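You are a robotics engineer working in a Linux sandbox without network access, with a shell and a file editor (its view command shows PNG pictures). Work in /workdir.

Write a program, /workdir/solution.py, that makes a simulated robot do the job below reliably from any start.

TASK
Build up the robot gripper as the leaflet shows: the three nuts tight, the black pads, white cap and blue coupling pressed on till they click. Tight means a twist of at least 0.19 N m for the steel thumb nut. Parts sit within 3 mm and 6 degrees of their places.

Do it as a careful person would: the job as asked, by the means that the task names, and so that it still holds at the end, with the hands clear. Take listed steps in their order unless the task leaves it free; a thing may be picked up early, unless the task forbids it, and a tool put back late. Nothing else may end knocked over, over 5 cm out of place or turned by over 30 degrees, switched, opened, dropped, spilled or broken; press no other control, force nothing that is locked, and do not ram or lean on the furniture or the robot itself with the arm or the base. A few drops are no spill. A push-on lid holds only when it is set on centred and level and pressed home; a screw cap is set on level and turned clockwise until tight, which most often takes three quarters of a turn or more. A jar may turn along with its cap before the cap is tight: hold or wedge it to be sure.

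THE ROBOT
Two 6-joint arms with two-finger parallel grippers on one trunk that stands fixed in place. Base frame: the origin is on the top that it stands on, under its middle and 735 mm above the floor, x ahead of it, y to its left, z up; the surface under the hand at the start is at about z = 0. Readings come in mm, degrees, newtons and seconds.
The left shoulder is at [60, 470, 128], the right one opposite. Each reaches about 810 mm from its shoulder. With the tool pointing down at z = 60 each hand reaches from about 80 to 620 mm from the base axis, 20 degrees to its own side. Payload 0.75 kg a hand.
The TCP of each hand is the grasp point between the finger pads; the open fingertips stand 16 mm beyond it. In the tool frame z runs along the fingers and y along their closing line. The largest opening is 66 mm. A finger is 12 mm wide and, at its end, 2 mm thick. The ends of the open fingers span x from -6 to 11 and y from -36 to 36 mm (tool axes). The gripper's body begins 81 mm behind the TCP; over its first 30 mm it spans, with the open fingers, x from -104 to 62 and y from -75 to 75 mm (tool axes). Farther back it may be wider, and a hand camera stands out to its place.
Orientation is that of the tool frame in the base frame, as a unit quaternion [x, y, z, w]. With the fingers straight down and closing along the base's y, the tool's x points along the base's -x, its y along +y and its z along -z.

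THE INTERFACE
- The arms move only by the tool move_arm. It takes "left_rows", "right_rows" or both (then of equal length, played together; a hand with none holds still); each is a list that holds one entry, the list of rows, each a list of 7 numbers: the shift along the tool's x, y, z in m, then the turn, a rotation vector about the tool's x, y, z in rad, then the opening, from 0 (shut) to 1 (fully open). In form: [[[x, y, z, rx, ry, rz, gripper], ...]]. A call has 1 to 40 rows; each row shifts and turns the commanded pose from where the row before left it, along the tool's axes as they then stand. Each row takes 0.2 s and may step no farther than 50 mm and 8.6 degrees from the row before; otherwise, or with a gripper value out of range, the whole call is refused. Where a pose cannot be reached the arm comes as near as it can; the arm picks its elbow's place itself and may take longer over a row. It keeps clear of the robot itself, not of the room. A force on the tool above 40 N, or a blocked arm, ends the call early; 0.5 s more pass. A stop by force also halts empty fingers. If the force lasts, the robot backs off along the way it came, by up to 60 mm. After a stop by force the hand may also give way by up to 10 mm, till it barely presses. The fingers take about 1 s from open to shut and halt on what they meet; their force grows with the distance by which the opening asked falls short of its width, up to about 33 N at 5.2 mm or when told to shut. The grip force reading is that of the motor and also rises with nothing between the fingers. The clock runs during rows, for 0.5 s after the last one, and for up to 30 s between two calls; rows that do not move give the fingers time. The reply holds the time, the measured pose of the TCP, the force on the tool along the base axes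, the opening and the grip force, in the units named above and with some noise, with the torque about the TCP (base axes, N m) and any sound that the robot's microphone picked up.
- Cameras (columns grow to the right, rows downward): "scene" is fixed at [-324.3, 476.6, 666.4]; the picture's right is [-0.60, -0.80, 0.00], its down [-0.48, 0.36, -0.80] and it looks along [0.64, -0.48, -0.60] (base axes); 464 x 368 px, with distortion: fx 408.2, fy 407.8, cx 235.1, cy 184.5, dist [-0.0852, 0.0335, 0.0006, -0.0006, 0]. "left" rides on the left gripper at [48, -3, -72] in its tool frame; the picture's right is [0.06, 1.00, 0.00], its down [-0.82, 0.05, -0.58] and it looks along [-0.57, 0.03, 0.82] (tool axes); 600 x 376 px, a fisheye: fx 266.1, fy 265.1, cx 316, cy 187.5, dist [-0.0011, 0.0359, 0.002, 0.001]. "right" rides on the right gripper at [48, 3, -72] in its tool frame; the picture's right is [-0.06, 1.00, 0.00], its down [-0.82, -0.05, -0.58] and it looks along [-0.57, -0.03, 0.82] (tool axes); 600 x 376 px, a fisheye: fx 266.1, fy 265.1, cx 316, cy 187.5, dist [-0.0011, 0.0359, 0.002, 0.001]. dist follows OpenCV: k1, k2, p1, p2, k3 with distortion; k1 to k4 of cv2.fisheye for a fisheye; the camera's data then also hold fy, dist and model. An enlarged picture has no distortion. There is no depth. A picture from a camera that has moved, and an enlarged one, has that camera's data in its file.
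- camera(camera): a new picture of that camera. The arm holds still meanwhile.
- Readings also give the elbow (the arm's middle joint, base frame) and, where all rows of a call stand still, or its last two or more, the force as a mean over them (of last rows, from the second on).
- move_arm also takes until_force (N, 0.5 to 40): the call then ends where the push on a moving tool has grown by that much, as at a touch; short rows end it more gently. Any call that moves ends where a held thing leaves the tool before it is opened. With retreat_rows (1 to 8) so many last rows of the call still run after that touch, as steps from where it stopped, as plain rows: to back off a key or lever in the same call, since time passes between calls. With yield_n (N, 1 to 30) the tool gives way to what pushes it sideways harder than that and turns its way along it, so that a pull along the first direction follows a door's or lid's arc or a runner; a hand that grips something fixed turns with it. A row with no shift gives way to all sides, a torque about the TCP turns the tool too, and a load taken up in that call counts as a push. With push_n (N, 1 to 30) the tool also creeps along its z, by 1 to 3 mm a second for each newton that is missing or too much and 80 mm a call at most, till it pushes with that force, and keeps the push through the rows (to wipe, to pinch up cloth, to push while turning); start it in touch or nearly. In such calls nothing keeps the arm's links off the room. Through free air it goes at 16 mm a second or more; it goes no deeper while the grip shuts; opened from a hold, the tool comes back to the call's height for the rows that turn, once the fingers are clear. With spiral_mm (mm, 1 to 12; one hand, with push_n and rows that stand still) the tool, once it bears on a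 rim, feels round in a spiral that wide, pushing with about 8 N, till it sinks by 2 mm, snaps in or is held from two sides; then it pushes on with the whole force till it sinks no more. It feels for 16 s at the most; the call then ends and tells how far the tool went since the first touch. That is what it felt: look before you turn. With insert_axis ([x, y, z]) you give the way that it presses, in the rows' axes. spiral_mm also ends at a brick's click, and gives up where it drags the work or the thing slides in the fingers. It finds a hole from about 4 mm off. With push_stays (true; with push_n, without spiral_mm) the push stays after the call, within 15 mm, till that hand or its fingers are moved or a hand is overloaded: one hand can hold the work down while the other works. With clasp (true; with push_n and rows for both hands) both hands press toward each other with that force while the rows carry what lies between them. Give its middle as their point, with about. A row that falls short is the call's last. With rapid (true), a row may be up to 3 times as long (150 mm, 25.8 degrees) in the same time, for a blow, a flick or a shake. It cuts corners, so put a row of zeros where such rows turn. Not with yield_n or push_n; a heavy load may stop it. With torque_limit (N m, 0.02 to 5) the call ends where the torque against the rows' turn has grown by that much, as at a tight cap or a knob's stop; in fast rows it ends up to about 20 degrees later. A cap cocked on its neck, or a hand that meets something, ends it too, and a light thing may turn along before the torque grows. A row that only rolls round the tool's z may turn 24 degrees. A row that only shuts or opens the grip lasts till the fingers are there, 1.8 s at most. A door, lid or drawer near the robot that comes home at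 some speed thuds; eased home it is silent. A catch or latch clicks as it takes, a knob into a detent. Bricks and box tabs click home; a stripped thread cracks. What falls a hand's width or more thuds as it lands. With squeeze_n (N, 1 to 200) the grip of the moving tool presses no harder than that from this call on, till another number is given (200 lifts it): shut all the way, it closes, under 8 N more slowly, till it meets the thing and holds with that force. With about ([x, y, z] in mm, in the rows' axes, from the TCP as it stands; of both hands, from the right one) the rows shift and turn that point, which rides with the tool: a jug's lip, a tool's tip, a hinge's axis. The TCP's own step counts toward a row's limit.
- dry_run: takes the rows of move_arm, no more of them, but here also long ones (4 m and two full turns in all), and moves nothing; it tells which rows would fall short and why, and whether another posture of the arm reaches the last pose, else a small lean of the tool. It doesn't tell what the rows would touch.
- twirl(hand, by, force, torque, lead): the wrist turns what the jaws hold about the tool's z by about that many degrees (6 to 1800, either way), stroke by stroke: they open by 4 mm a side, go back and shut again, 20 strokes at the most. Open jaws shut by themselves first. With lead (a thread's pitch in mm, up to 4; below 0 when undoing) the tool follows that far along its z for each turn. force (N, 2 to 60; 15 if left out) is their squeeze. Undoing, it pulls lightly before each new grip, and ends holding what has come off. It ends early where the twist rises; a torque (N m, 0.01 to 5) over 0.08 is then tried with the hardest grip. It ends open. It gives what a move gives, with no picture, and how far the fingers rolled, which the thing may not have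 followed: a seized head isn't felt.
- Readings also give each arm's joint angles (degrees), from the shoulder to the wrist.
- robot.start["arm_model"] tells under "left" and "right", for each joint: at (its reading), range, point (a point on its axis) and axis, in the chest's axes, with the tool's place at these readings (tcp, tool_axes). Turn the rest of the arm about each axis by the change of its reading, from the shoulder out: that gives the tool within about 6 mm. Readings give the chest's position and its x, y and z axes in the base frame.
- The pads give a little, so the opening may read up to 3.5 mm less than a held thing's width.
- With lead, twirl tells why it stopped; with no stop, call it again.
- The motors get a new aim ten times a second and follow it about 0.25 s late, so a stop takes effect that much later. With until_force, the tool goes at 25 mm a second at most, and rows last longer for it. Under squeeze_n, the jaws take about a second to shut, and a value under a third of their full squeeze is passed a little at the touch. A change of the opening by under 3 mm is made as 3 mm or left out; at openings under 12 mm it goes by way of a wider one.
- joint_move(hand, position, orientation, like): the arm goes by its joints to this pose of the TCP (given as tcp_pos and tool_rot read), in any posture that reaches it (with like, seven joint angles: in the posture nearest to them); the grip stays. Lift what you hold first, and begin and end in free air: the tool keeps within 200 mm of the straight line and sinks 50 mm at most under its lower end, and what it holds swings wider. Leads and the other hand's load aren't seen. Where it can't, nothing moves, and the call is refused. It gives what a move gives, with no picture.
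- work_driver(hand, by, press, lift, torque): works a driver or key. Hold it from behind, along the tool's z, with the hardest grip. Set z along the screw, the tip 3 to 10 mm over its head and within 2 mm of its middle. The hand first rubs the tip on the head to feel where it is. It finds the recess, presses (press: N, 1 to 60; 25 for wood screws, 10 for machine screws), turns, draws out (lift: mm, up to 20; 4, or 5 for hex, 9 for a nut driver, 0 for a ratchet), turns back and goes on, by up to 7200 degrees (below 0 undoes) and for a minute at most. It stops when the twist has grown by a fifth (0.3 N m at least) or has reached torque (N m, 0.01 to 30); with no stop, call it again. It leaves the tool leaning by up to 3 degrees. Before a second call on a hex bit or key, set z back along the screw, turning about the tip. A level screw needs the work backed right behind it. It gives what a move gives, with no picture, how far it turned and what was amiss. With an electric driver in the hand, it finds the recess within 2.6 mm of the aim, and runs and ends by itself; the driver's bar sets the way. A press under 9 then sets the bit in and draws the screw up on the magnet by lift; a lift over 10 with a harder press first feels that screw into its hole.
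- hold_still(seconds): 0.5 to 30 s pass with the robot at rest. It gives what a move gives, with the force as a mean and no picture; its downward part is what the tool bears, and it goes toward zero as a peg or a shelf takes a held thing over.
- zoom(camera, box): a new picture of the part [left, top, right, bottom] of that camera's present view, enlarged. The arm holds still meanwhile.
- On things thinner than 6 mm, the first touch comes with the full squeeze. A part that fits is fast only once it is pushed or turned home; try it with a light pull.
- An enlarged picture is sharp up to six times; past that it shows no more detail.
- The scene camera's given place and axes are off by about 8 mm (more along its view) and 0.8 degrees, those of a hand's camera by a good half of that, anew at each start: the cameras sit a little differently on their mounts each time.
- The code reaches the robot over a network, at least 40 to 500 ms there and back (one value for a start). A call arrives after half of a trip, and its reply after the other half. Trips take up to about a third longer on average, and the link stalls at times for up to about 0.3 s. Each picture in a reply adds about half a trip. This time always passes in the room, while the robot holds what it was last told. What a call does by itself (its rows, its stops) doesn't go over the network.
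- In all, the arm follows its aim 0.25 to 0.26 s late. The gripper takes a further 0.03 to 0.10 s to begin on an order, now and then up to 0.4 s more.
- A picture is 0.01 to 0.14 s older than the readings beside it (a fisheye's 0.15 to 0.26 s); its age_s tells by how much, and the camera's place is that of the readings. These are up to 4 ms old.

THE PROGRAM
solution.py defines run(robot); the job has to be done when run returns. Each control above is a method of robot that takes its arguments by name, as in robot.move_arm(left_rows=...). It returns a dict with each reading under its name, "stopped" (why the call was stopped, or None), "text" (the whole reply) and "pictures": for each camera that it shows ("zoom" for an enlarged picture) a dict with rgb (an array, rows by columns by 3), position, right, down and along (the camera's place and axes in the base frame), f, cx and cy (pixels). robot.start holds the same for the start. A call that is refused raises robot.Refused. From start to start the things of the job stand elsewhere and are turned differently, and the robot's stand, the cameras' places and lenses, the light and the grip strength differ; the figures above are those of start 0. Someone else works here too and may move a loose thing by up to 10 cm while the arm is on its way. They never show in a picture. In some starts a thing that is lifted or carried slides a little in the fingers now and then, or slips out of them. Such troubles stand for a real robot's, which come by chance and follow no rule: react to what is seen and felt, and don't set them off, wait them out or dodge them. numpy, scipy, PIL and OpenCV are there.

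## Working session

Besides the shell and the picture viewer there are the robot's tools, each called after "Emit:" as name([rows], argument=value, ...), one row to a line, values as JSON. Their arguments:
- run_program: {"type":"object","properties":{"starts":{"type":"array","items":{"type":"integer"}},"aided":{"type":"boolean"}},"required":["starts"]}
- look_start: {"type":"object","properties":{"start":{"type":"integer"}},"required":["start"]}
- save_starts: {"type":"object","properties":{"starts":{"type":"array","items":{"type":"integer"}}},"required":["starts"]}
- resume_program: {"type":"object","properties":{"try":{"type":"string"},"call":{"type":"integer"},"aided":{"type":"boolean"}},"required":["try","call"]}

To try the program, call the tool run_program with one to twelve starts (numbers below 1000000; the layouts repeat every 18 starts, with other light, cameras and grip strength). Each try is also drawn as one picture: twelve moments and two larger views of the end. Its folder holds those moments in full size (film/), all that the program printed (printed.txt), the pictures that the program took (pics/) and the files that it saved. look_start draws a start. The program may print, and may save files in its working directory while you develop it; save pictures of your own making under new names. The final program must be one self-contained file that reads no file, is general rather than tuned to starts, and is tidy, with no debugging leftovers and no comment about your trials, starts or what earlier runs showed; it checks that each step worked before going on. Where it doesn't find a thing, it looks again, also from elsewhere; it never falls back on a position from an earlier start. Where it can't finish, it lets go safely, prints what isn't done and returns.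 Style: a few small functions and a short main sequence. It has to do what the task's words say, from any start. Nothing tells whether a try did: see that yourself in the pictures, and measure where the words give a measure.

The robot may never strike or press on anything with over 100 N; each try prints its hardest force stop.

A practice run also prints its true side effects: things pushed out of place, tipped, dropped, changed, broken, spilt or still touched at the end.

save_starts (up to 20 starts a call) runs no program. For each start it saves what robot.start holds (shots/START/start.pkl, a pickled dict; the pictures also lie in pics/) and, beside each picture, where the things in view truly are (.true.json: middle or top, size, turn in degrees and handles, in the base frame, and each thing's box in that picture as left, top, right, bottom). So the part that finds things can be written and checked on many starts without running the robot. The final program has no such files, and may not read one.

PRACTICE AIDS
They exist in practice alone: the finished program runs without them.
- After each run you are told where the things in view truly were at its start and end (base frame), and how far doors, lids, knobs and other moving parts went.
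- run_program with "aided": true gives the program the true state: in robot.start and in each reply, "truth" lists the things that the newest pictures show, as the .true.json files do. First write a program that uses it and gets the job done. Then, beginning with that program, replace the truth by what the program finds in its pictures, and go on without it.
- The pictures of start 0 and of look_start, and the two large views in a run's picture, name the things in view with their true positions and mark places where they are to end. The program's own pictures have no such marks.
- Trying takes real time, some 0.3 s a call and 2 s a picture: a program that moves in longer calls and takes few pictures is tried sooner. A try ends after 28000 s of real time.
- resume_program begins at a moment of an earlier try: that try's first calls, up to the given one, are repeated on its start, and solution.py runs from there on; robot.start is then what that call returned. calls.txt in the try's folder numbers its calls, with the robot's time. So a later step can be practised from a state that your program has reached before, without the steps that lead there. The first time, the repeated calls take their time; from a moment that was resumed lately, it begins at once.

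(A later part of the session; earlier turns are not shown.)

```bash
cd /workdir && cat src/i_find.py src/i_strays.py src/j_plan.py
```

```text
# ---------------------------------------------------------------- finding the parts

LEAFLET = 420.0  # its width
SURE = 0.68  # a likeness that needs no second opinion
DOUBT = 0.08  # what a part has to match better by, to be taken to lie in an unusual way
NEAR = 230.0  # a view from nearer than this overrules the earlier ones


def patches(mask):
    count, labels = cv2.connectedComponents(mask.astype(np.uint8))
    return [labels == k for k in range(1, count)]


def morph(mask, how, *size):
    return cv2.morphologyEx(np.uint8(mask), how, np.ones((size[0], size[-1]))) > 0


def mark_boards(scene, views):
    """Note the cork boards, and whatever stands on one that is not the kit's own."""
    seen = colours_at(views, 15)
    share = np.isin(seen, (CORK, GOLD, RED, BLUE)).sum(0) / np.maximum((seen != HIDDEN).sum(0), 1)
    for patch in patches(morph(share > 0.3, cv2.MORPH_OPEN, 3)):
        if (patch & (seen == CORK).any(0)).sum() * CELL ** 2 > 3000:
            middle, size, angle = cv2.minAreaRect(GRID[patch].astype(np.float32))
            pose = shift(*middle) @ rz(angle + 90 * (size[0] > size[1]))
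            view = min(views, key=lambda view: np.linalg.norm(view.project([*middle, 15]) - view.centre))
            found, score = best_of(fit([view], cork_shape(), pose @ rz(half), [7, 7, 1, 0.3, 0.3, 4])
                                   for half in (0, 180))
            laden = np.isin(seen, (GOLD, RED, BLUE)).any(0)[morph(patch, cv2.MORPH_ERODE, 7)].mean() > 0.1
            say('cork', middle, size, score, np.isin(seen, (GOLD, RED, BLUE)).any(0)[morph(patch, cv2.MORPH_ERODE, 7)].mean())  # DEV
            rough = Shape().block(*np.outer(np.sort(size) / 2 + 8, [-1, 1]), (0, 50 if laden else 17))
            scene.things.append(Thing(rough, pose) if laden or score < 0.55 else Thing(cork_shape(), found))


def mark_leaflets(scene, views):
    """Note the leaflets, which lean back from a line on the table."""
    seen = colours_at(views, 0)
    solid = (seen == GREY).any(0) & ((seen == WOOD).sum(0) <= (seen == GREY).sum(0) / 4)
    solid[GRID[..., 0] < scene.body.pose[0, 3] + 130] = 0
    solid = morph(morph(solid, cv2.MORPH_CLOSE, 2), cv2.MORPH_OPEN, 9)
    for patch in patches(morph(solid, cv2.MORPH_DILATE, 9, 25)):
        columns = (patch & solid).any(0)
        xs, ys = GRID[(patch & solid).argmax(0), 0, 0][columns], GRID[0, columns, 1]
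        front = xs < np.percentile(xs, 30) + 25
        if front.sum() > 12:
            ys, (slope, x) = ys[front], np.polyfit(ys[front], xs[front], 1)
            more = np.clip(LEAFLET - np.ptp(ys), 0, 50) + 4
            corners = [(x + slope * y + back, y, z) for y in (ys.min() - more, ys.max() + more)
                       for back, z in ((-6, 0), (125, 280), (220, 280), (220, 0))]
            scene.things.append(Thing(Shape().hull(corners), np.eye(4)))


def likeness(view, kind, pose, patch):
    """How well a part at that pose accounts for the edges, the colour and the shade of a patch."""
    inside = silhouette(view, [(kind.shape, pose)]) & ~view.hidden
    own = inside & (colours(view) == kind.colour)
    if own.sum() < max(20, kind.fill * inside.sum()):
        return 0.0
    if kind.colour == GREY and (colours(view)[inside] == GOLD).mean() > 0.3:
        return 0.0
    table = morph(inside, cv2.MORPH_DILATE, 15) & ~inside & ~view.hidden
    shade = np.median(view.rgb[own]) / np.median(view.rgb[table]) if table.any() else kind.shade[0]
    covered = morph(inside, cv2.MORPH_DILATE, 7)[patch].mean()
    view.last = round(own.sum() / inside.sum(), 2), round(float(shade), 2), round(float(covered), 2)  # DEV
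    shaded = 1 if kind.shade[0] <= shade <= kind.shade[1] else 0.6
    return match([view], kind.shape, pose) * (0.4 + 0.6 * covered) * shaded


def level_frame(kind, pose):
    """A level frame in the part's middle."""
    return shift(*(pose @ kind.middle)[:3, 3])


def leading(scored, count):
    """So many of these tuples as begin with the highest scores."""
    return sorted(scored, key=lambda t: -t[0])[:count]


def guesses(view, patch, kind, rest):
    """The likeliest few poses of a part that lies that way where a patch is, by its edges alone."""
    depth = cv2.distanceTransform(np.uint8(morph(patch, cv2.MORPH_CLOSE, 15)), cv2.DIST_L2, 3)
    seeds = np.array([np.argwhere(patch).mean(0), np.argwhere(depth > 0.9 * depth.max())[0]])[:, ::-1]
    spots = view.on_plane(seeds, min(apply(rest, kind.points)[:, 2].max(), 20) * 0.7)[:, :2]
    steps = np.array([(x, y, 0) for x in range(-8, 9, 2) for y in range(-8, 9, 2)], float)
    blur = 3 if view.pose[2, 3] > NEAR else 6
    tries = []
    for spot in spots[:1 + (np.linalg.norm(spots[0] - spots[1]) > 8)]:
        for yaw in range(0, kind.period if abs(rest[2, 2]) > 0.9 else 360, 15):
            pose = shift(*spot) @ rz(yaw) @ rest
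            outline = Outline(view, kind.shape, pose)
            if len(outline.points) > 20:
                score = outline.support(np.c_[steps @ pose[:3, :3], 0 * steps], blur).mean(1)
                tries.append((score.max(), shift(*steps[score.argmax()]) @ pose))
    return leading(tries, 3)


def settle(view, patch, kind, pose, sigma):
    """The likeness, kind and pose of a part on the table, fitted from a guess."""
    pose = fit([view], kind.shape, pose, [sigma, sigma, 1.5, 0.4, 0.4, 5], level_frame(kind, pose)).pose
    return likeness(view, kind, pose, patch), kind, pose


def unusual(kind, pose):
    """Whether a part lies otherwise than it is laid out."""
    return np.abs((pose @ kind.alike)[:, 2, 2] - kind.rests[0][2, 2]).min() > 0.2


def identify(view, patch, kinds, hints, whole):
    """How surely a patch shows a part, its kind and its pose: as a known thing, else lying as usual, else anyhow."""
    def merit(found):
        return found[0] and found[0] - DOUBT * unusual(*found[1:])

    shown = np.bincount(colours(view)[patch], minlength=8) / patch.sum()
    colour = next((c for c in (RED, BLUE, GOLD) if shown[c] > 0.25), GREY)
    patch = patch & (colours(view) == colour)
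    found = [(0.0, None, None)] + [settle(view, patch, t.kind, t.pose, 4) for t in hints if t.kind.colour == colour]
    for rests in (slice(1), slice(1, None)):
        if whole and patch.sum() > 20 and not any(t[0] >= SURE and not unusual(*t[1:]) for t in found):
            rough = [(likeness(view, kind, pose, patch) ** 0.3 * score, kind, pose)
                     for kind in kinds if kind.colour == colour
                     for rest in kind.rests[rests] for score, pose in guesses(view, patch, kind, rest)]
            found += [settle(view, patch, kind, pose, 1.5) for score, kind, pose in leading(rough, 4) if score]
    best = max(found, key=merit)
    if best[1] in (JAW, FINGER, COUPLING, PAD):
        frame = level_frame(*best[1:])
        best = max(best, settle(view, patch, best[1], frame @ rz(180) @ inv(frame) @ best[2], 3), key=merit)
    return best


def in_sight(view, thing):
    """The share of a thing's edges that nothing hides in a view."""
    screens, view.screens = view.screens, []
    whole = Outline(view, thing.shape, thing.pose, framed=False).seen.sum()
    view.screens = screens
    return Outline(view, thing.shape, thing.pose).seen.sum() / max(whole, 1)


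def lump(outline):
    """Something unknown that stands on these points of the table."""
    middle = np.r_[outline.mean(0)[:2], 0]
    rim = cv2.convexHull((outline - middle)[:, :2].astype(np.float32))[:, 0]
    return Thing(Shape().hull([(*(0.8 * p), z) for p in rim for z in (0, 20)]), shift(*middle), loose=True)


def open_seats(scene, kind):
    return [seat for seat in SEATS if seat.kind is kind and seat.name not in scene.built]


def sighted(scene, view):
    """The loose things that a view shows."""
    coloured = ~np.isin(colours(view), (WOOD, CORK, HIDDEN)) & ~view.hidden
    known = [(t, silhouette(view, [(t.shape, t.pose)], 4)) for t in scene.things if t.kind]
    found, kinds = [], [kind for kind in KINDS if open_seats(scene, kind)]
    for _ in range(3):
        taken = silhouette(view, [(t.shape, t.pose) for t in found], round(2.5 * view.f / view.pose[2, 3]))
        for patch in patches(morph(coloured & ~taken, cv2.MORPH_CLOSE, 5)):
            outline = view.on_plane(np.argwhere(patch)[:, ::-1], 10)
            area = patch.sum() * (np.linalg.norm(outline[0] - view.pose[:3, 3]) / view.f) ** 2
            if not 35 < area < 5000 or outline[:, 0].mean() < 0:
                continue
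            whole = patch[2:-2, 2:-2].sum() == patch.sum()
            hints = [t for t, covered in known if covered[patch].mean() > 0.2]
            score, kind, pose = identify(view, patch, kinds, hints, whole)
            doubt = DOUBT if score and unusual(kind, pose) and view.pose[2, 3] >= NEAR else 0
            least = 0.4 if any(t.kind is kind and t.score > 0.55 for t in hints) else 0.5
            thing = Thing(kind.shape, pose, kind, True) if score > least + doubt else None
            if kind: say('   patch', view.n, outline.mean(0)[:2].round(), round(area), kind and kind.name, round(score, 2), thing and round(in_sight(view, thing), 2), kind and likeness(view, kind, pose, patch) and view.last)  # DEV
            if thing and in_sight(view, thing) > 0.5 and not any(clash(thing, other) for other in found):
                close = distance(view.pose, pose) < NEAR
                thing.score = (score - doubt) * min(1.0, 0.1 + in_sight(view, thing)) + 0.12 * close
                found.append(thing)
            elif area > 120 and whole and not morph(patch, cv2.MORPH_DILATE, 5)[view.hidden | taken].any():
                found.append(lump(outline))
            else:
                coloured &= ~patch
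    return found


def clash(a, b):
    """Whether two things would stand in the same place."""
    return distance(a.pose, b.pose) < 60 and any(
        p.shape.gaps(apply(inv(p.pose) @ q.pose, [c.mean(0) for c in q.shape.corners])).min() < 1
        for p, q in ((a, b), (b, a)))


def take_in(scene, view):
    """Bring the list of loose things up to date with a view; gives those that it shows."""
    view.screens = view.screens[:1] + [(t.shape, t.pose) for t in scene.fixtures + scene.things if not t.loose]
    view.hidden = silhouette(view, view.screens, 3)
    found = sighted(scene, view)
    for old in [thing for thing in scene.things if thing.loose]:
        near = distance(view.pose, old.pose) < NEAR
        rivals = [new for new in found if clash(new, old) or new.kind and new.kind is old.kind
                  and distance(new.pose @ new.kind.middle, old.pose @ new.kind.middle) < 9.5]
        covered = silhouette(view, [(old.shape, old.pose)])
        clear = covered[3:-3, 3:-3].sum() == covered.sum() > 0 and view.hidden[covered].mean() < 0.15
        if old.kind and old.kind.colour == GREY and clear and (colours(view)[covered] == GOLD).mean() > 0.5:
            old.kind, old.score = None, 1.0
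        if rivals and max(new.score for new in rivals) < old.score - 0.25 * near:
            found = [new for new in found if new not in rivals]
        elif rivals or clear and (near or (colours(view)[covered] == WOOD).mean() > 0.9):
            scene.things.remove(old)
    scene.things += found
    view.cache.clear()
    return found


def look_over(scene, arm, point, fars, radius):
    """Look down at a spot of the table, from the first of these distances that suits; gives the loose things seen."""
    for far in fars:
        way = vantage(scene, arm, point, far)
        if way:
            scene.go(arm, way[1])
            return take_in(scene, arm.look(point, radius))
    return []


# ---------------------------------------------------------------- finding a part that has fallen on something

def colour_share(view, kind, pose):
    """How much of a part at that pose shows its colour."""
    shown = colours(view)[silhouette(view, [(kind.shape, pose)]) & (colours(view) != HIDDEN)]
    return (shown == kind.colour).sum() / max(len(shown), 1)


def strike_out(view, thing):
    """Take a thing's own edges out of a view."""
    outline, maps = Outline(view, thing.shape, thing.pose), view.edges(0)
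    for pixel, sector in zip(outline.pixels.astype(int).tolist(), outline.sector):
        for near in range(-1, 2):
            cv2.circle(maps[(sector + near) % 12], pixel, 6, 0, -1)
    view.cache = {key: value for key, value in view.cache.items() if key == ("edges", 0) or not isinstance(key, tuple)}


def rough_strays(view, kind, middle):
    """The likeliest few poses of a part that lies at about the height of a point, and within 100 mm of it."""
    steps = np.array([(x, y, 0) for x in range(-10, 11, 2) for y in range(-10, 11, 2)], float)
    spots = [middle + (x, y, 0) for x in range(-88, 89, 22) for y in range(-88, 89, 22) if np.hypot(x, y) < 100]
    tries = []
    for spot, rest in itertools.product(spots, kind.rests):
        for yaw in range(0, kind.period if abs(rest[2, 2]) > 0.9 else 360, 15):
            pose = shift(*spot) @ rz(yaw) @ rest
            outline = Outline(view, kind.shape, pose)
            if len(outline.points) > 0.25 * len(outline.seen):
                score = outline.support(np.c_[steps @ pose[:3, :3], 0 * steps], 3).mean(1)
                tries.append((score.max(), shift(*steps[score.argmax()]) @ pose))
    tries = [(score * min(colour_share(view, kind, pose), kind.fill), pose) for score, pose in leading(tries, 150)]
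    return [pose for score, pose in leading(tries, 10) if score]


def top_of(host):
    return apply(host.pose, host.shape.corners[0])[:, 2].max()


def resting(host, kind, pose):
    """How well (0 to 1) a part at that pose lies on a thing: neither sunk in it, nor in the air, nor beside it."""
    middle = (pose @ kind.middle)[:3, 3]
    points = apply(pose, np.vstack([kind.points, kind.shape.points]))
    gap = host.shape.gaps(apply(inv(host.pose), np.vstack([points, middle]))).min()
    return np.clip(1.3 - abs(gap) / 10, 0, 1) * (middle[2] > 0.8 * top_of(host))


def stray_on(host, views, kind):
    """A part that lies on a fixed thing, flat or tilted, as these views show it; or None."""
    middle = np.r_[host.pose[:2, 3], top_of(host) + 8]
    found = [(0.0, None)]
    for view in views:
        strike_out(view, host)
    for view in views:
        for pose in rough_strays(view, kind, middle):
            centre = (pose @ kind.middle)[:3, 3]
            frame = shift(*centre) @ turn(np.degrees(np.cross([0, 0, 1], unit(view.pose[:3, 3] - centre))))
            pose = fit(views, kind.shape, pose, [1.5, 1.5, 12, 10, 10, 6], frame).pose
            pose, score = fit(views, kind.shape, pose, [1, 1, 2, 5, 5, 2], level_frame(kind, pose))
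            fill = min(1.0, np.mean([colour_share(other, kind, pose) for other in views]) / kind.fill)
            shown = min(1.0, *(0.3 + in_sight(other, Thing(kind.shape, pose)) for other in views))
            found.append((score * fill * shown * resting(host, kind, pose), pose))
    score, pose = max(found, key=lambda t: t[0])
    say('    stray', kind.name, [(round(s, 2), p is None or (p @ kind.middle)[:3, 3].round(), p is None or p[2, :3]) for s, p in sorted(found, key=lambda t: -t[0])[:3]])  # DEV
    return Thing(kind.shape, pose, kind, True) if score > (0.38 if top_of(host) > 5 else 0.55) else None


def look_on(scene, host, kind):
    """Look from two sides for a part on a fixed thing, and note it."""
    views, spot = [], host.pose[:3, 3]
    arm = min(scene.arms, key=lambda arm: np.linalg.norm(shoulder(arm.side) - spot) - 200 * (arm is scene.busy))
    arm.opening = FULL
    for leans in ((-16, -8), (22, 12), (0,)):
        way = len(views) < 2 and vantage(scene, arm, spot, 240, leans)
        if way:
            scene.go(arm, way[1])
            views.append(arm.look(spot, 105))
            seen = fit(views[-1:], host.shape, host.pose, [3, 3, 2, 0.6, 0.6, 1]).pose
            views[-1].pose = host.pose @ inv(seen) @ views[-1].pose
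    stray = stray_on(host, views, kind)
    scene.things += [stray] if stray else []


def look_for_stray(scene, kind, spot, far):
    """If a part is missing, look on the body, the kit's board and the arms' plates, as far as that from a spot."""
    hosts = [t for t in scene.things if not t.loose and len(t.shape.points)] + scene.plates
    for host in sorted(hosts, key=lambda t: distance(t.pose, shift(*spot))):
        missing = sum(t.kind is kind for t in scene.things) < len(open_seats(scene, kind))
        if missing and distance(host.pose, shift(*spot)) < far:
            look_on(scene, host, kind)


# ---------------------------------------------------------------- choosing arms and grasps

Stand = collections.namedtuple("Stand", "cost part opening")  # the part's pose, and how wide the fingers open there
Plan = collections.namedtuple("Plan", "cost arm grasp take put")
Job = collections.namedtuple("Job", "cost arm thing seat goals")  # with no seat, the goals are poses on the table
HOVER = 10.0  # how far over its entry a held part is first looked at
LIFT = 45.0  # how far the hand has to be able to rise from a part on the table
DETOUR = 70.0  # the cost of putting a part down and taking it again


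def middle_of(thing):
    return (thing.pose @ thing.kind.middle if thing.kind else thing.pose)[:3, 3]


def seat_pose(scene, seat):
    """Where a part belongs, going by the part that it sits on as that was seen."""
    hosts = {DOWEL: JAW, FINGER: JAW, NUT: JAW, PAD: FINGER}
    host = next((s for s in SEATS if s.kind is hosts.get(seat.kind) and s.slot == seat.slot), None)
    return scene.body.pose @ (scene.built[host.name] @ inv(host.pose) @ seat.pose if host else seat.pose)


def strain(arm, tools, lift):
    """Per tool pose: what its tilt and the arm's posture cost, there and that much higher."""
    tilt = np.degrees(np.arccos(np.clip(-tools[:, 2, 2], -1, 1)))
    roll = np.degrees(np.arcsin(np.minimum(np.abs(tools[:, 2, 1]), 1)))
    off_foot = np.hypot(*(tools[:, :2, 3] - 12 * tools[:, :2, 2] - shoulder(arm.side)[:2]).T)
    cost = 0.5 * tilt + np.maximum(tilt - 35, 0) + 1.5 * roll + 6 * np.maximum(150 - off_foot, 0)
    cost[(tilt > 64) | (roll > 32) | (off_foot < 134)] = np.inf
    able = np.isfinite(cost)
    for q in (inverse(arm.side, shift(z=height) @ tools[able]) for height in (0, lift)):
        spare = arm.spare(q)
        twisted = 0.06 * np.abs(q[:, 3]) + 0.01 * np.abs(q[:, 5])
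        awkward = twisted + np.maximum(10 - spare, 0) + 2.5 * np.maximum(48 - q[:, 2], 0)
        cost[able] += np.where(spare > 0, awkward, np.inf)
    return cost


def best_stand(scene, arm, grasp, parts, lift, budget, but):
    """The cheapest of these poses of a part at which an arm can open that grasp, or None."""
    tools = parts @ grasp.tool
    costs, best = strain(arm, tools, lift), None
    for tool in scene.setbacks:
        costs += 40 * (np.linalg.norm((tools - tool)[:, :3] * [50, 50, 50, 1], axis=(1, 2)) < 35)
    for k in np.argsort(costs):
        if costs[k] >= budget:
            break
        room, opening = -np.inf, None
        for gap in (6, 4, 2.5, 1.8):
            width = min(grasp.width + 2 * gap, FULL)
            found = min(scene.room_for(tools[k], width, but, floor=20), (width - grasp.width) / 2 - 1)
            if found > room:
                room, opening = found, width
            if room > gap - 3 or room < -6:
                break
        cost = costs[k] + 12 * max(3.5 - room, 0) + 60 * max(0.8 - room, 0)
        if room > -0.5 and cost < budget:
            budget, best = cost, Stand(cost, parts[k], opening)
    return best


def plan(scene, thing, seat, goals, arms, starts=None, budget=420.0):
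    """The cheapest way to take a part (where it is, or at one of the starts) to a goal in one grasp, or None."""
    kind, best, lift = thing.kind, None, seat.entry - seat.rest + HOVER if seat else LIFT
    starts, but = (thing.pose @ kind.alike, ()) if starts is None else (starts, [thing])
    grasps = [g for g in kind.grasps if not (seat and kind is NUT) or g.tool[2, 2] < -0.999]
    bounds = [(g.cost + strain(arm, starts @ g.tool, LIFT).min(), arm, g) for arm in arms for g in grasps]
    bounds = [(cost, strain(arm, goals @ g.tool, lift).min(), arm, g) for cost, arm, g in bounds if cost < budget]
    for first, second, arm, grasp in sorted(bounds, key=lambda b: b[0] + b[1]):
        if first + second >= budget - 1:
            break
        take = best_stand(scene, arm, grasp, starts, LIFT, budget - grasp.cost - second, but)
        put = take and best_stand(scene, arm, grasp, goals, lift, budget - grasp.cost - take.cost, [thing])
        if put:
            budget = grasp.cost + take.cost + put.cost
            best = Plan(budget, arm, grasp, take, put)
    return best


def goals_at(scene, seat):
    return seat_pose(scene, seat) @ shift(z=seat.rest) @ seat.kind.turns


def free_spots(scene, arm, but=()):
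    """A few spots of the table, well within an arm's reach, with the most room round them."""
    spots = np.array(list(itertools.product(range(90, 450, 20), range(-360, 361, 20), [8])), float)
    spots = spots[np.abs(np.linalg.norm((spots - shoulder(arm.side))[:, :2], axis=1) - 380) < 160]
    room, chosen = scene.gaps(spots, but, 90) - 0.03 * np.abs(spots[:, 1]), []
    while len(chosen) < 7 and (room.max() > 35 or not chosen):
        chosen.append(spots[room.argmax()])
        room[np.linalg.norm(spots - chosen[-1], axis=1) < 75] = -np.inf
    return [shift(x, y) for x, y, _ in chosen]


def detours(scene, thing, seat, budget):
    """Jobs that put a part down where it is easiest to take to its seat, or at least somehow else."""
    kind = thing.kind
    for arm, rest in itertools.product(scene.arms, kind.rests):
        if np.linalg.norm((middle_of(thing) - shoulder(arm.side))[:2]) > 720:
            continue
        spots = free_spots(scene, arm, [thing])
        poses = np.array([spot @ rz(yaw) @ rest for spot in spots for yaw in range(0, 360, 20)])
        second = plan(scene, thing, seat, goals_at(scene, seat), scene.arms, poses, budget - DETOUR)
        options = second and [(second.take.part @ kind.alike, second.cost + DETOUR), (poses, second.cost + 2 * DETOUR)]
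        anyhow = scene.random.permutation(poses)[:24], DETOUR * (4 if abs(rest[2, 2] - thing.pose[2, 2]) > 0.5 else 8)
        for goals, extra in [*(options or ()), anyhow]:
            first = plan(scene, thing, None, goals, [arm], budget=budget - extra)
            if first:
                budget = first.cost + extra
                yield Job(budget, arm, thing, None, goals)


def choose(scene, seats):
    """The cheapest next job toward filling one of these seats, or None; parts near the body come first."""
    things = [t for t in scene.things if t.kind is seats[0].kind]
    things.sort(key=lambda t: distance(t.pose, scene.body.pose))
    best = Job(700.0, None, None, None, None)
    for thing, seat in itertools.product(things[:len(seats)], seats):
        way = plan(scene, thing, seat, goals_at(scene, seat), scene.arms, budget=min(best.cost, 420))
        if way:
            best = Job(way.cost, way.arm, thing, seat, goals_at(scene, seat))
    for thing in things[:len(seats)]:
        if best.cost > DETOUR + 25:
            best = min([best, *detours(scene, thing, best.seat or seats[0], best.cost)], key=lambda job: job.cost)
    return best if best.arm else None
```

```bash
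cd /workdir && cat src/k_handle.py src/l_fasten.py
```

```text
# ---------------------------------------------------------------- taking a part and laying it down

def sight_part(scene, job):
    """Look at a job's part from close by; gives it as it is seen now."""
    spot = middle_of(job.thing)
    look_over(scene, job.arm, spot, (170, 210, 260), 80)
    near = [t for t in scene.things if t.kind is job.thing.kind and np.linalg.norm(middle_of(t) - spot) < 25]
    if not near:
        raise Mishap("the part is not where it was")
    return min(near, key=lambda t: np.linalg.norm(middle_of(t) - spot))


def hover_over(scene, thing, way):
    """Bring the open fingers to just over a part and look at it once more; gives its pose and the way back from it."""
    arm, kind, part = way.arm, thing.kind, way.take.part
    tool = part @ way.grasp.tool
    up = scene.way_up(arm, tool, way.take.opening)
    clear = (min(apply(part, kind.shape.corners[0])[:, 2].max() - (tool @ PINCH)[2, 3], 14) + 7) / up[2]
    arm.opening = way.take.opening
    scene.go(arm, inverse(arm.side, shift(*(clear + 26) * up) @ tool))
    arm.reach(shift(*(clear + 3) * up) @ tool, 3, tries=2, up=up)
    view = arm.look(middle_of(thing), kind.size + 15)
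    view.screens += [(t.shape, t.pose) for t in scene.things if t is not thing]
    tilt = 3 if apply(part, kind.points)[:, 2].min() > 8 else 0.4
    sigma, frame = np.array([2, 2, 1.2, tilt, tilt, 3]), level_frame(kind, part)
    near, far = (fit([view], kind.shape, part, sigma * size, frame) for size in (1, [2, 2, 2, 1.5, 1.5, 2.3]))
    if kind in (NUT, CAP):
        other, score = fit([view], kind.shape, part @ kind.flip, sigma * [1.5, 1.5, 1, 1, 1, 1], frame)
        say('    flipped', round(score, 2), [round(evidence(view, kind.shape, p)) for p in (other, near[0], far[0])])  # DEV
        as_thought = max(evidence(view, kind.shape, found.pose) for found in (near, far))
        if score > 0.55 and evidence(view, kind.shape, other) > as_thought + 5:
            thing.pose, thing.score = other, 2.0
            raise Mishap("the part lies the other way round")
    part, score = far if far.score > near.score + 0.08 else near
    say('    closer', round(score, 2), six_of(inv(tool) @ part @ way.grasp.tool), 'z', round(apply(part, kind.points)[:, 2].min(), 1), 'up', up)  # DEV
    if score < 0.4:
        scene.things.remove(thing)
        raise Mishap("the part does not show under the fingers")
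    return part, clear * up


def lift_out(scene, arm):
    """Lift what is held, first drawing it away from a neighbour that is close or overhangs it."""
    def room(aside):
        tools = {z: shift(*aside, z) @ arm.pose for z in (2, 10, 18, 26, 42, 58, 74)}
        rooms = [min(scene.gaps(apply(tool, arm.load)).min(), scene.room_for(tool, arm.width)) - z / 15
                 for z, tool in tools.items()]
        return min(*rooms, 2) - 0.03 * np.hypot(*aside)

    aside = max((far * rz(angle)[:2, 0] for far in (0, 6, 12) for angle in range(0, 360, 45 if far else 360)), key=room)
    if aside.any():
        arm.line(shift(*aside, 2) @ arm.aim, 4)
    arm.line(shift(z=26) @ arm.aim, 8)


def pick(scene, thing, way):
    """Close the fingers on a part and lift it."""
    arm, grasp = way.arm, way.grasp
    part, back = hover_over(scene, thing, way)
    tool = part @ grasp.tool
    arm.reach(shift(*back) @ tool, 0.8, up=unit(back))
    arm.line(tool, 4)
    for _ in range(3):
        high = (arm.pose @ PINCH - tool @ PINCH)[2, 3]
        if high > 1.2 and arm.pressure < 18:
            arm.line(shift(z=-min(high, 2.5)) @ arm.aim, 4)
    off = (inv(arm.pose) @ tool @ PINCH - PINCH)[:3, 3]
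    if np.linalg.norm(off) > 5:
        raise Mishap("the fingers have not got round the part")
    arm.grip(0, squeeze_n=thing.kind.squeeze)
    say('    shut', arm.width, 'of', grasp.width, arm.reply[arm.side + '_grasp_force'], 'off', off)  # DEV
    if not -4.5 < arm.width - grasp.width < 2:
        arm.grip(way.take.opening + 2)
        raise Mishap("the fingers have not closed on the part")
    scene.things.remove(thing)
    arm.kind, arm.held = thing.kind, shift(off[0], 0, off[2]) @ inv(grasp.tool)
    lift_out(scene, arm)
    sight_held(scene, arm)


def sight_held(scene, arm, margin=0.14):
    """Bring the pose of the part between the fingers up to date; it has slid if that matches better by the margin."""
    view = arm.look((arm.pose @ arm.held @ arm.kind.middle)[:3, 3], max(arm.kind.size + 6, 28))
    view.screens.append((scene.body.shape, scene.body.pose))
    pinch = view.tool @ PINCH
    still = fit([view], arm.kind.shape, view.tool @ arm.held, [0.6, 0.3, 0.6, 0.7, 1.5, 0.7], pinch)
    swung = [pinch @ ry(swing) @ inv(PINCH) @ arm.held for swing in (range(-75, 76, 15) if still.score < 0.45 else [0])]
    slid = best_of(fit([view], arm.kind.shape, pose, [4, 0.5, 4, 1.5, 10, 1.5], pinch) for pose in swung)
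    say('    held', [(six_of(inv(PINCH) @ inv(view.tool) @ t[0] @ inv(arm.held) @ PINCH), round(t[1], 2)) for t in (still, slid)])  # DEV
    pose, score = slid if slid.score > still.score + margin else still
    if score < 0.35:
        raise Mishap("the part does not show between the fingers")
    arm.held = inv(view.tool) @ pose


def check_hold(scene, arm, part):
    """Make sure that the held part, as it sits in the fingers, can be brought to that pose."""
    tool = part @ inv(arm.held)
    if arm.spare(inverse(arm.side, tool)) < -3 or scene.room_for(tool, arm.width) < -3.5:
        raise Mishap("the part sits badly in the fingers")


def let_go(scene, arm, opening):
    """Open the fingers and lift them clear."""
    arm.kind = None
    arm.grip(opening)
    arm.rise(30, scene.way_up(arm, arm.pose, opening))


def lay_down(scene, arm, stand):
    """Put the held part on the table."""
    scene.go(arm, inverse(arm.side, shift(z=26) @ stand.part @ inv(arm.held)))
    with contextlib.suppress(Mishap):
        sight_held(scene, arm)
    check_hold(scene, arm, stand.part)
    with contextlib.suppress(Mishap):  # what stops the hand this low bears the part too
        arm.reach(shift(z=7) @ stand.part @ inv(arm.held), 2, arm.held, 3)
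        arm.line(shift(z=-1.5 - (arm.pose @ arm.held - stand.part)[2, 3]) @ arm.aim, 2.5)
    scene.things.append(Thing(arm.kind.shape, stand.part, arm.kind, True))
    let_go(scene, arm, stand.opening)


def put_aside(scene, arm):
    """Put the held part on the table, wherever and however that is handiest; else as it hangs in the fingers."""
    kind, grasp = arm.kind, Grasp(inv(arm.held), arm.width + 1.5, 0)
    spots = np.array([spot @ rz(yaw) for spot in free_spots(scene, arm) for yaw in range(0, 360, 45)])
    poses = np.array([spot @ rest @ same for spot in spots for rest in kind.rests for same in kind.alike[::2]])
    tools = spots @ shift(z=max(arm.load[:, 2].max(), TIP_Z + 2)) @ DOWN
    hanging = Stand(0, tools[strain(arm, tools, LIFT).argmin()] @ arm.held, FULL)
    lay_down(scene, arm, best_stand(scene, arm, grasp, poses, LIFT, 1000, ()) or hanging)


# ---------------------------------------------------------------- setting a part in its seat

def sight_body(scene, view):
    """Bring the body's pose up to date with a view."""
    body = scene.body
    level = shift(*body.pose[:2, 3], TOP) @ rz(yaw_of(body.pose))
    for size in (1, 4):
        pose, score = fit([view], body.shape, level, np.array([1.5, 1.5, 1, 0.4, 0.4, 0.7]) * size)
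        say('    body', six_of(inv(level) @ pose), round(score, 2))  # DEV
        if score > 0.5:
            body.pose = pose
            return


def tool_for(scene, arm, seat, turned, lift):
    """The tool pose that holds the part that far over its seat, turned like a given pose."""
    goal = max(seat_pose(scene, seat) @ seat.kind.turns, key=lambda p: (p[:3, :3] * turned[:3, :3]).sum())
    if seat.kind.period < 120:
        goal = goal @ rz(yaw_of(inv(goal) @ turned))
    return goal @ shift(z=lift) @ inv(arm.held)


def height_over(scene, arm, seat):
    return (inv(seat_pose(scene, seat)) @ arm.pose @ arm.held)[2, 3]


def offer(scene, arm, seat, turned, margin):
    """Bring the held part to just over its pin or hole, by sight."""
    for attempt in range(5):
        if attempt < 2:
            sight_held(scene, arm, margin)
        view = arm.look(((arm.pose @ arm.held @ seat.kind.middle)[:3, 3] + seat_pose(scene, seat)[:3, 3]) / 2, 70)
        view.screens.append((seat.kind.shape, view.tool @ arm.held))
        sight_body(scene, view)
        off = six_of(inv(tool_for(scene, arm, seat, turned, seat.entry) @ arm.held) @ arm.pose @ arm.held)
        say('    off', off)  # DEV
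        if attempt and np.hypot(*off[:2]) < 0.55 + 0.15 * attempt and np.linalg.norm(off[3:]) < 1.5:
            return
        check_hold(scene, arm, tool_for(scene, arm, seat, turned, seat.rest) @ arm.held)
        arm.reach(tool_for(scene, arm, seat, turned, seat.entry + 3.5), 0.5, arm.held)


def lower(scene, arm, seat):
    """Lower the held part straight into its seat; tells whether it has got there."""
    start, top = arm.aim, height_over(scene, arm, seat)
    for height in np.r_[np.arange(seat.entry - 3, seat.rest + 1, -4.0), seat.rest - 1.5, seat.rest - 3.5]:
        arm.line(shift(z=height - top) @ start, 2.5)
        reached = height_over(scene, arm, seat)
        say('    lower', round(height, 1), six_of(inv(seat_pose(scene, seat)) @ arm.pose @ arm.held)[:5], arm.reply[arm.side + '_force'], arm.home)  # DEV
        if reached > height + 5 or reached < seat.rest + 0.5:
            break
    return reached < seat.rest + 2.8


def insert(scene, arm, seat, turned):
    """Put the held part on its pin or in its hole; each new try aims farther away from where it has missed."""
    above = tool_for(scene, arm, seat, turned, seat.entry + HOVER)
    scene.go(arm, raised(arm.side, inverse(arm.side, above), 26))
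    arm.reach(above, 3, arm.held, 1)
    arm.home, misses = False, []
    for margin, far in ((0.14, 0), (0.08, 0.4), (0.03, 0.8), (0.03, 1.2), (0.03, 1.2)):
        aside = max((far * rz(angle)[:2, 0] for angle in range(0, 360, 30)),
                    key=lambda aim: min((np.linalg.norm(aim - miss) for miss in misses), default=0))
        offer(scene, arm, seat._replace(pose=seat.pose @ shift(*aside)), turned, margin)
        if lower(scene, arm, seat) or seat.kind in PRESSED and arm.push(
                lambda: arm.home or height_over(scene, arm, seat) < seat.rest + 3, 11):
            return
        say('    BLOCKED', aside)  # DEV
        misses.append((inv(seat_pose(scene, seat)) @ arm.pose @ arm.held)[:2, 3])
        arm.line(tool_for(scene, arm, seat, turned, seat.entry + HOVER), 6)
    raise Mishap("the part does not go into its seat")


def built_parts(scene, but=None):
    """The shapes and poses of the bare body and of what is built in."""
    return [(BODY, scene.body.pose)] + [(seat.kind.shape, scene.body.pose @ scene.built[seat.name])
                                        for seat in SEATS if seat.name in scene.built and seat is not but]


def inspect(scene, arm, seat, heights):
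    """Look for a part at these heights over its seat; gives the view, how well that shows it, and its height."""
    kind = seat.kind
    view = arm.look((seat_pose(scene, seat) @ shift(z=heights[0]) @ kind.middle)[:3, 3], 60)
    view.screens.append((kind.shape, seat_pose(scene, seat) @ shift(z=heights[0])))
    sight_body(scene, view)
    view.screens, place = view.screens[:1] + built_parts(scene, seat), seat_pose(scene, seat)
    pose, score = best_of(fit([view], kind.shape, place @ shift(z=z), [0.6, 0.6, 3, 1, 1, 2]) for z in heights)
    fill = colour_share(view, kind, pose)
    say('    inspect', six_of(inv(place) @ pose), round(score, 2), round(fill, 2), round(angle_between(view.pose[:3, 3] - place[:3, 3], [0, 0, 1])))  # DEV
    return view, score * min(1.0, fill / 0.6), (inv(place) @ pose)[2, 3]


def examine(scene, arm, seat):
    """Look at a seat, from elsewhere too if need be; gives the view and how high the part stands there, or None."""
    spot = (seat_pose(scene, seat) @ seat.kind.middle)[:3, 3]
    for lean in (0, 25, -25, 38):
        way = lean and vantage(scene, arm, spot, 150, (lean, 0.7 * lean))
        if way:
            scene.go(arm, way[1])
        view, score, height = inspect(scene, arm, seat, (0, 6, 12)[:2 + bool(lean)])
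        if arm.home or score > 0.63 and angle_between(view.pose[:3, 3] - spot, [0, 0, 1]) > 12:
            return view, height
    return view, None


def record(scene, seat, view):
    """Note a part as built in, and where a view shows it and the parts under it."""
    scene.built[seat.name] = inv(scene.body.pose) @ seat_pose(scene, seat)
    for other in SEATS:
        if other.slot == seat.slot and other.name in scene.built:
            view.screens = view.screens[:1] + built_parts(scene, other)
            guess = scene.body.pose @ scene.built[other.name]
            pose, score = fit([view], other.kind.shape, guess, [0.7, 0.7, 0.1, 0.1, 0.1, 2])
            pose = inv(scene.body.pose) @ pose
            say('    record', other.name, six_of(inv(other.pose) @ pose), round(score, 2))  # DEV
            if score > 0.55:
                scene.built[other.name] = shift(*pose[:2, 3], other.pose[2, 3]) @ rz(yaw_of(pose))
    assemble(scene)


def assemble(scene):
    scene.body.shape = body_shape()
    for shape, pose in built_parts(scene)[1:]:
        scene.body.shape.join(shape, inv(scene.body.pose) @ pose)


# ---------------------------------------------------------------- screwing down and pressing home

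STROKE = 156.0  # how far the wrist rolls to either side
TIGHT = 0.29  # the twist (N m) sought in the reading, which holds some 0.04 of the wrist's own friction
PITCH = 1.0  # of the studs' thread
ROUND_NUT = 46.0  # how wide the fingers open round a nut


def regrip_nut(scene, arm, seat):
    """Let go of a nut on its stud, roll the wrist back above it and come down round it again; gives its height."""
    arm.grip(ROUND_NUT)
    arm.line(shift(z=12) @ arm.aim, 6)
    arm.roll(-SIGN[arm.side] * STROKE)
    _, score, height = inspect(scene, arm, seat, [3])
    if score < 0.45:
        raise Mishap("the nut does not show on its stud")
    place = seat_pose(scene, seat)
    tool = shift(*place[:2, 3], place[2, 3] + 6.5 + 0.6 * max(height, 0) + TIP_Z) @ rz(yaw_of(arm.aim @ DOWN)) @ DOWN
    say('    regrip', (arm.pose - tool)[:3, 3])  # DEV
    arm.reach(tool, 0.8, np.eye(4), 4)
    return height


def twist_tight(arm):
    """Turn the held nut in steps till it is tight, the grip slips or the stroke ends; gives the best steady twist."""
    twists, most, sign = [0.0, 0.0], 0.0, SIGN[arm.side]
    while most < TIGHT and np.mean(twists[-3:]) > most - 0.08 and sign * arm.aimed[5] < STROKE:
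        loaded = max(twists[-2:]) > 0.11
        arm.roll(arm.aimed[5] + sign * (1.5 if loaded else 8), dwell=3 * loaded)
        twists.append(arm.reply[arm.side + "_moment"][2])
        most = max(most, np.mean(twists[-3:]))
    say('    twist', len(twists), np.array(twists[-18:]), round(most, 2), round(arm.aimed[5] - arm.joints[5], 1), arm.width, (arm.pose - arm.aim)[:3, 3])  # DEV
    arm.roll(arm.joints[5] - 0.5 * sign)
    return most


def tighten(scene, arm, seat):
    """Tighten the nut between the open fingers; where they slip again and again, a little less twist will do."""
    twists = []
    for _ in range(9):
        arm.grip(0, squeeze_n=200)
        twists.append(twist_tight(arm))
        if max(twists) >= TIGHT - 0.02 * min(sum(twist > 0.17 for twist in twists) - 1, 3):
            arm.home = True
            return
        regrip_nut(scene, arm, seat)
    raise Mishap("the nut does not get tight")


def screw_down(scene, arm, seat, height):
    """Screw down the nut that stands that high on its stud, between the fingers or under them.

    Whole strokes end well short of the seat: fingers that turn on round a seated nut walk off it and tip the jaw."""
    for _ in range(16):
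        height -= PITCH * (STROKE - SIGN[arm.side] * arm.aimed[5]) / 360
        arm.line(shift(z=-1) @ arm.aim)
        arm.roll(SIGN[arm.side] * STROKE, torque_limit=0.12)
        arm.line(shift(z=1) @ arm.aim)
        height += 0.4 * (regrip_nut(scene, arm, seat) - height)
        say('    nut at', round(height, 2))  # DEV
        if height < 2:
            return tighten(scene, arm, seat)
        arm.grip(0, squeeze_n=20)
    raise Mishap("the nut does not go down")


def screw_again(scene, arm, seat, height):
    """Come back to a nut that stands that high on its stud, and screw it down."""
    q = inverse(arm.side, shift(*seat_pose(scene, seat)[:3, 3]) @ shift(z=60) @ DOWN)
    arm.opening = ROUND_NUT
    scene.go(arm, np.r_[q[:5], SIGN[arm.side] * STROKE])
    screw_down(scene, arm, seat, height)
    let_go(scene, arm, ROUND_NUT)


def click_in(arm):
    """Push down till the part has clicked, or as hard as may be."""
    arm.push(lambda: arm.home, 28)
    arm.ease()


def press_on_top(scene, arm, seat):
    """Press a part that stands in its seat with the shut fingertips."""
    tip, top = shift(TIP_X, 0, TIP_Z), seat.kind.middle @ seat.kind.middle
    spot = (seat_pose(scene, seat) @ top)[:3, 3]
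    tools = np.array([shift(*spot) @ rz(yaw) @ DOWN @ inv(tip) for yaw in range(0, 360, 15)])
    tool = tools[(strain(arm, tools, LIFT) - [3 * min(scene.room_for(tool, 0), 8) for tool in tools]).argmin()]
    scene.go(arm, inverse(arm.side, shift(z=45) @ tool))
    arm.grip(0)
    sight_body(scene, arm.look(spot, 70))
    arm.reach(shift(*(seat_pose(scene, seat) @ top)[:3, 3] - spot + [0, 0, seat.entry + 3]) @ tool, 0.7, tip)
    click_in(arm)
    arm.rise(30, upward(arm.aim))
    arm.grip(40)
```

```bash
cd /workdir && cat src/m_main.py log.py build.py t34.py
```

```text
# ---------------------------------------------------------------- the job

def get_bearings(scene):
    """Find the body, calibrate the arms on it and find the parts; tells whether that has worked."""
    views = survey(scene)
    for arm in scene.arms:
        learn_wood(arm, views)
    found = find_body(scene, views) or find_body(scene, survey(scene, 60))
    if not (found and (calibrate(scene) or calibrate(scene))):
        return False
    for view in views:
        view.place()
    mark_boards(scene, views)
    mark_leaflets(scene, views)
    for view in views:
        take_in(scene, view)
    say([sum(th.kind is k for th in scene.things) for k in KINDS])  # DEV
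    return True


def seek(scene, kind, offset):
    """Look afresh and closely at the things that are in doubt, then at the whole table and at what stands on it."""
    doubtful = [t for t in scene.things if t.loose and t.kind in (None, kind)]
    scene.things = [t for t in scene.things if t.kind is not kind]
    for thing in sorted(doubtful, key=lambda t: distance(t.pose, scene.body.pose)):
        arm = min(scene.arms, key=lambda arm: np.linalg.norm(shoulder(arm.side) - middle_of(thing)))
        seen = look_over(scene, arm, middle_of(thing), (170, 210, 260), 80)
        if any(t.kind is kind for t in seen) and choose(scene, open_seats(scene, kind)):
            return
    for view in survey(scene, offset):
        take_in(scene, view)
    look_for_stray(scene, kind, np.zeros(3), np.inf)


def build_in(scene, arm, seat, stand):
    """Set the held part in its seat, screw it down or press it home, and let go."""
    insert(scene, arm, seat, stand.part)
    checkpoint(scene, f'{len(scene.built)}i', seat=seat.name, stand=tuple(stand))  # DEV
    arm.kind, scene.filled = None, seat
    if seat.kind is NUT:
        screw_down(scene, arm, seat, seat.rest)
    if seat.kind in PRESSED:
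        click_in(arm)
    let_go(scene, arm, stand.opening)


def secure(scene, arm, seat):
    """Look at the part left in a seat: note it as built in, bring it home, or count it among the loose ones again."""
    view, height = examine(scene, arm, seat)
    if height is not None and not arm.home and seat.kind in (NUT, *PRESSED):
        return screw_again(scene, arm, seat, height) if seat.kind is NUT else press_on_top(scene, arm, seat)
    scene.filled = None
    if height is None:
        raise Mishap("the part does not show in its seat")
    if arm.home or height < 4:
        record(scene, seat, view)
        checkpoint(scene, len(scene.built))  # DEV
    else:
        scene.things.append(Thing(seat.kind.shape, seat_pose(scene, seat) @ shift(z=height), seat.kind, True))


def carry_out(scene, job):
    thing = sight_part(scene, job)
    as_expected = np.abs((thing.pose @ thing.kind.alike - job.thing.pose)[:, 2, 2]).min() < 0.7
    way = (job.seat or as_expected) and plan(scene, thing, job.seat, job.goals, [job.arm])
    say('    seen', round(thing.score, 2), middle_of(thing), describe(way))  # DEV
    if way:
        scene.setbacks.append(way.take.part @ way.grasp.tool)  # it stays among them if the grasp fails
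        pick(scene, thing, way)
        scene.setbacks.pop()
        check_hold(scene, job.arm, way.put.part)
        checkpoint(scene, f'{len(scene.built)}h', seat=job.seat and job.seat.name, stand=tuple(way.put))  # DEV
        if job.seat:
            build_in(scene, job.arm, job.seat, way.put)
        else:
            lay_down(scene, job.arm, way.put)


def recover(scene, kind, spot):
    """Get the busy hand empty and clear, and look round the spot where its part was last."""
    arm = scene.busy
    if arm.kind and arm.width < 3:
        arm.kind, arm.home, spot = None, False, (arm.pose @ arm.held)[:3, 3] * [1, 1, 0]
        under = [seat for seat in open_seats(scene, kind) if np.hypot(*(seat_pose(scene, seat)[:3, 3] - spot)[:2]) < 8]
        scene.filled = under[0] if under else None
    if arm.kind:
        arm.rise(30, upward(arm.aim))
        put_aside(scene, arm)
    else:
        let_go(scene, arm, arm.opening or arm.width + 12)
    if not scene.filled:
        arm.opening = FULL
        look_over(scene, arm, spot, (300, 340), 170)
        look_for_stray(scene, kind, spot, 170)


def do_step(scene, kind):
    """Build in all parts of a kind; tells whether that has worked."""
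    spot, scene.setbacks = None, []
    for attempt in range(28):
        seats = open_seats(scene, kind)
        if not seats:
            return True
        if len(scene.built) >= UNTIL: return False  # DEV
        try:
            if spot is not None:
                recover(scene, kind, spot)
            job, spot = None if scene.filled else choose(scene, seats), None
            if scene.filled:
                secure(scene, scene.busy, scene.filled)
            elif job:
                say('==', kind.name, job.seat and job.seat.name, job.arm.side, round(job.cost), middle_of(job.thing))  # DEV
                spot = middle_of(job.thing)
                carry_out(scene, job)
                spot = None
                if not job.seat: checkpoint(scene, f'{len(scene.built)}s')  # DEV
            else:
                seek(scene, kind, 50 * np.sin(2.0 * attempt))
        except Mishap as mishap:
            say('MISHAP', mishap)  # DEV
            print(f"Setback with a {kind.name}: {mishap}")
            scene.setbacks.append(scene.busy.pose)
            spot = scene.busy.pose[:3, 3] * [1, 1, 0] if spot is None else spot
    return False


def run(robot):
    robot = Spy(robot)  # DEV
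    scene = Scene([Arm(robot, side) for side in SIGN])
    if resumed(scene): all(do_step(scene, kind) for kind in KINDS)  # DEV
    with contextlib.suppress(Mishap):
        if STATE: raise Mishap  # DEV
        if get_bearings(scene):
            checkpoint(scene, 0)  # DEV
            all(do_step(scene, kind) for kind in KINDS)
    for arm in scene.arms:
        with contextlib.suppress(Mishap):
            if arm.kind:
                put_aside(scene, arm)
            scene.travel(arm, PARKED)
    missing = [seat.name for seat in SEATS if seat.name not in scene.built]
    print("Not done: " + ", ".join(missing) if missing else "The gripper is built up.")


# ---- development only
import pickle as _pk, time as _time
np.set_printoptions(precision=2, suppress=True, linewidth=220)
_LOG=open('log.txt','w',buffering=1); _SHOTS=[]; _N=[0]; _TRUTH=[None]
def say(*a): print(f'[{_N[0]}]',*a,file=_LOG)
class Spy:
    def __init__(s,r): s._r=r; s.count=0; s.start=r.start; s.Refused=r.Refused
    def __getattr__(s,n):
        f=getattr(s._r,n)
        def g(**k):
            _N[0]+=1; s.count+=1
            if s.count>LIMIT: raise SystemExit('call limit')
            r=f(**k)
            if r.get('truth'): _TRUTH[0]=r['truth']
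            if r.get('stopped'): say('STOP',n,r['stopped'],r.get('t'))
            for l in r.get('text','').splitlines():
                if not l.startswith(('t:','left_','right_','chest','stopped','stops so far')) and 'joints allow' not in l and n not in('zoom','camera'): say('TEXT',l)
            return r
        return g
_init=View.__init__
def _spy_init(self,picture,arm):
    _init(self,picture,arm); self.n=_N[0]
    _SHOTS.append(dict({k:v for k,v in picture.items() if k!='rgb'},n=_N[0],side=arm.side,read=self.read,width=arm.width,errors=arm.errors.copy(),wood=getattr(arm,'wood',None)))
    _pk.dump(_SHOTS,open('shots.pkl','wb'))
View.__init__=_spy_init
def describe(p): return p and f"{p.arm.side} cost {p.cost:.0f} g{p.grasp.cost:.0f} w{p.grasp.width} take {p.take.cost:.0f} tilt {angle_between((p.take.part@p.grasp.tool)[:3,2],[0,0,-1]):.0f} open {p.take.opening-p.grasp.width:.0f} put {p.put.cost:.0f} tilt {angle_between((p.put.part@p.grasp.tool)[:3,2],[0,0,-1]):.0f} open {p.put.opening-p.grasp.width:.0f}"
def checkpoint(scene,tag,**more):
    st=dict(call=_N[0],busy=scene.busy and scene.busy.side,built=scene.built,body=scene.body.pose,more=more,
      arms={a.side:dict(mountings=a.mountings[-40:],errors=a.errors,slack=a.slack,lead=a.lead,edge=a.edge,command=a.command,opening=a.opening,aimed=a.aimed,wood=a.wood,home=a.home,adrift=a.adrift,held=a.held,kind=a.kind and KINDS.index(a.kind),lens=dict({k:a.lens[k] for k in('f','cx','cy')},shape=a.lens['rgb'].shape)) for a in scene.arms},
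      things=[(t.kind and KINDS.index(t.kind),None if t.kind else t.shape.corners,len(t.shape.points),t.pose,t.loose,t.score) for t in scene.things if t is not scene.body])
    _pk.dump(st,open(f'ck_{tag}.pkl','wb')); say('CHECKPOINT',tag,'t',scene.arms[0].reply['t'],scene.arms[1].reply['t'],'cpu',round(_time.process_time()),"mem",_mem(),_time.strftime("%H:%M:%S"))
def restore(scene,st):
    _N[0]=st['call']; scene.body=Thing(body_shape(),st['body']); scene.things=[scene.body]
    for a in scene.arms:
        d=dict(st['arms'][a.side]); d['lens']=dict(d['lens'],rgb=np.zeros(d['lens']['shape'],np.uint8)); a.__dict__.update(d); a.kind=None if d['kind'] is None else KINDS[d['kind']]
        if a.side==st['busy']: scene.busy=a
    for kind,corners,n,pose,loose,score in st['things']:
        k=None if kind is None else KINDS[kind]; sh=k.shape if k else cork_shape() if n else Shape()
        if not k and not n: [sh.hull(c) for c in corners]
        scene.things.append(Thing(sh,pose,k,loose)); scene.things[-1].score=score
    scene.built=st['built']; assemble(scene)
    return st['more']
UNTIL=99; LIMIT=2500
def resumed(scene):
    if not STATE: return False
    more=restore(scene,STATE)
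    if more: go_on(scene,more)
    return True
def go_on(scene,more):
    arm=scene.busy; stand=Stand(*more['stand']); seat=next((s for s in SEATS if s.name==more['seat']),None)
    if not seat: return lay_down(scene,arm,stand)
    global insert
    old=insert
    if height_over(scene,arm,seat)<seat.entry and distance(arm.pose@arm.held,seat_pose(scene,seat))<30: insert=lambda *a:0
    try: build_in(scene,arm,seat,stand)
    finally: insert=old
import sys,glob,base64,pickle
# usage: build.py [dev tail files] [checkpoint.pkl]
parts=sorted(glob.glob('/workdir/src/*.py'))
s=''.join(open(p).read() for p in parts).rstrip()+'\n'
if len(sys.argv)==1: s=''.join(l for l in s.splitlines(True) if '# DEV' not in l)
else: s+='\nSTATE=None\n'
for t in sys.argv[1:]:
    if t.endswith('.pkl'):
        s+='\nimport base64\nSTATE=_pk.loads(base64.b64decode(%r))\n'%base64.b64encode(open(t,'rb').read()); print('resume at call',pickle.load(open(t,'rb'))['call'])
    elif '=' in t: s+='\n'+t+'\n'
    else: s+='\n\n'+open(t).read()
open('/workdir/solution.py','w').write(s)
from devlib import *
exec(open('log.py').read().split('def restore')[1].join(['def restore','']).split('UNTIL=99')[0])
_N=[0]
def load(run,tag):
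    st=pickle.load(open(rundir(run)+f'/ck_{tag}.pkl','rb'))
    arms=[Arm.__new__(Arm) for s in SIGN]
    for a,s in zip(arms,SIGN): a.side=s; a.width=66
    scene=Scene(arms); more=restore(scene,st)
    for a in arms: a.read=a.aimed-a.errors[:6]
    return scene
if __name__=='__main__':
    scene=load('028_start16',8)
    def show(): print([(t.kind and t.kind.name,middle_of(t).round(),round(t.score,2),t.pose[2,2].round(1)) for t in scene.things if t.loose and np.hypot(*(middle_of(t)[:2]-[200,-110]))<90])
    show()
    scene.things=[t for t in scene.things if t.kind is not FINGER]
    say=lambda *a:0
    import builtins
    for v in views_of('028_start16',only={333,369,373,375,377}):
        take_in(scene,v); print(v.n); show()
    seats=[s for s in SEATS if s.kind is FINGER and s.name not in scene.built]
    print(choose(scene,seats))
```

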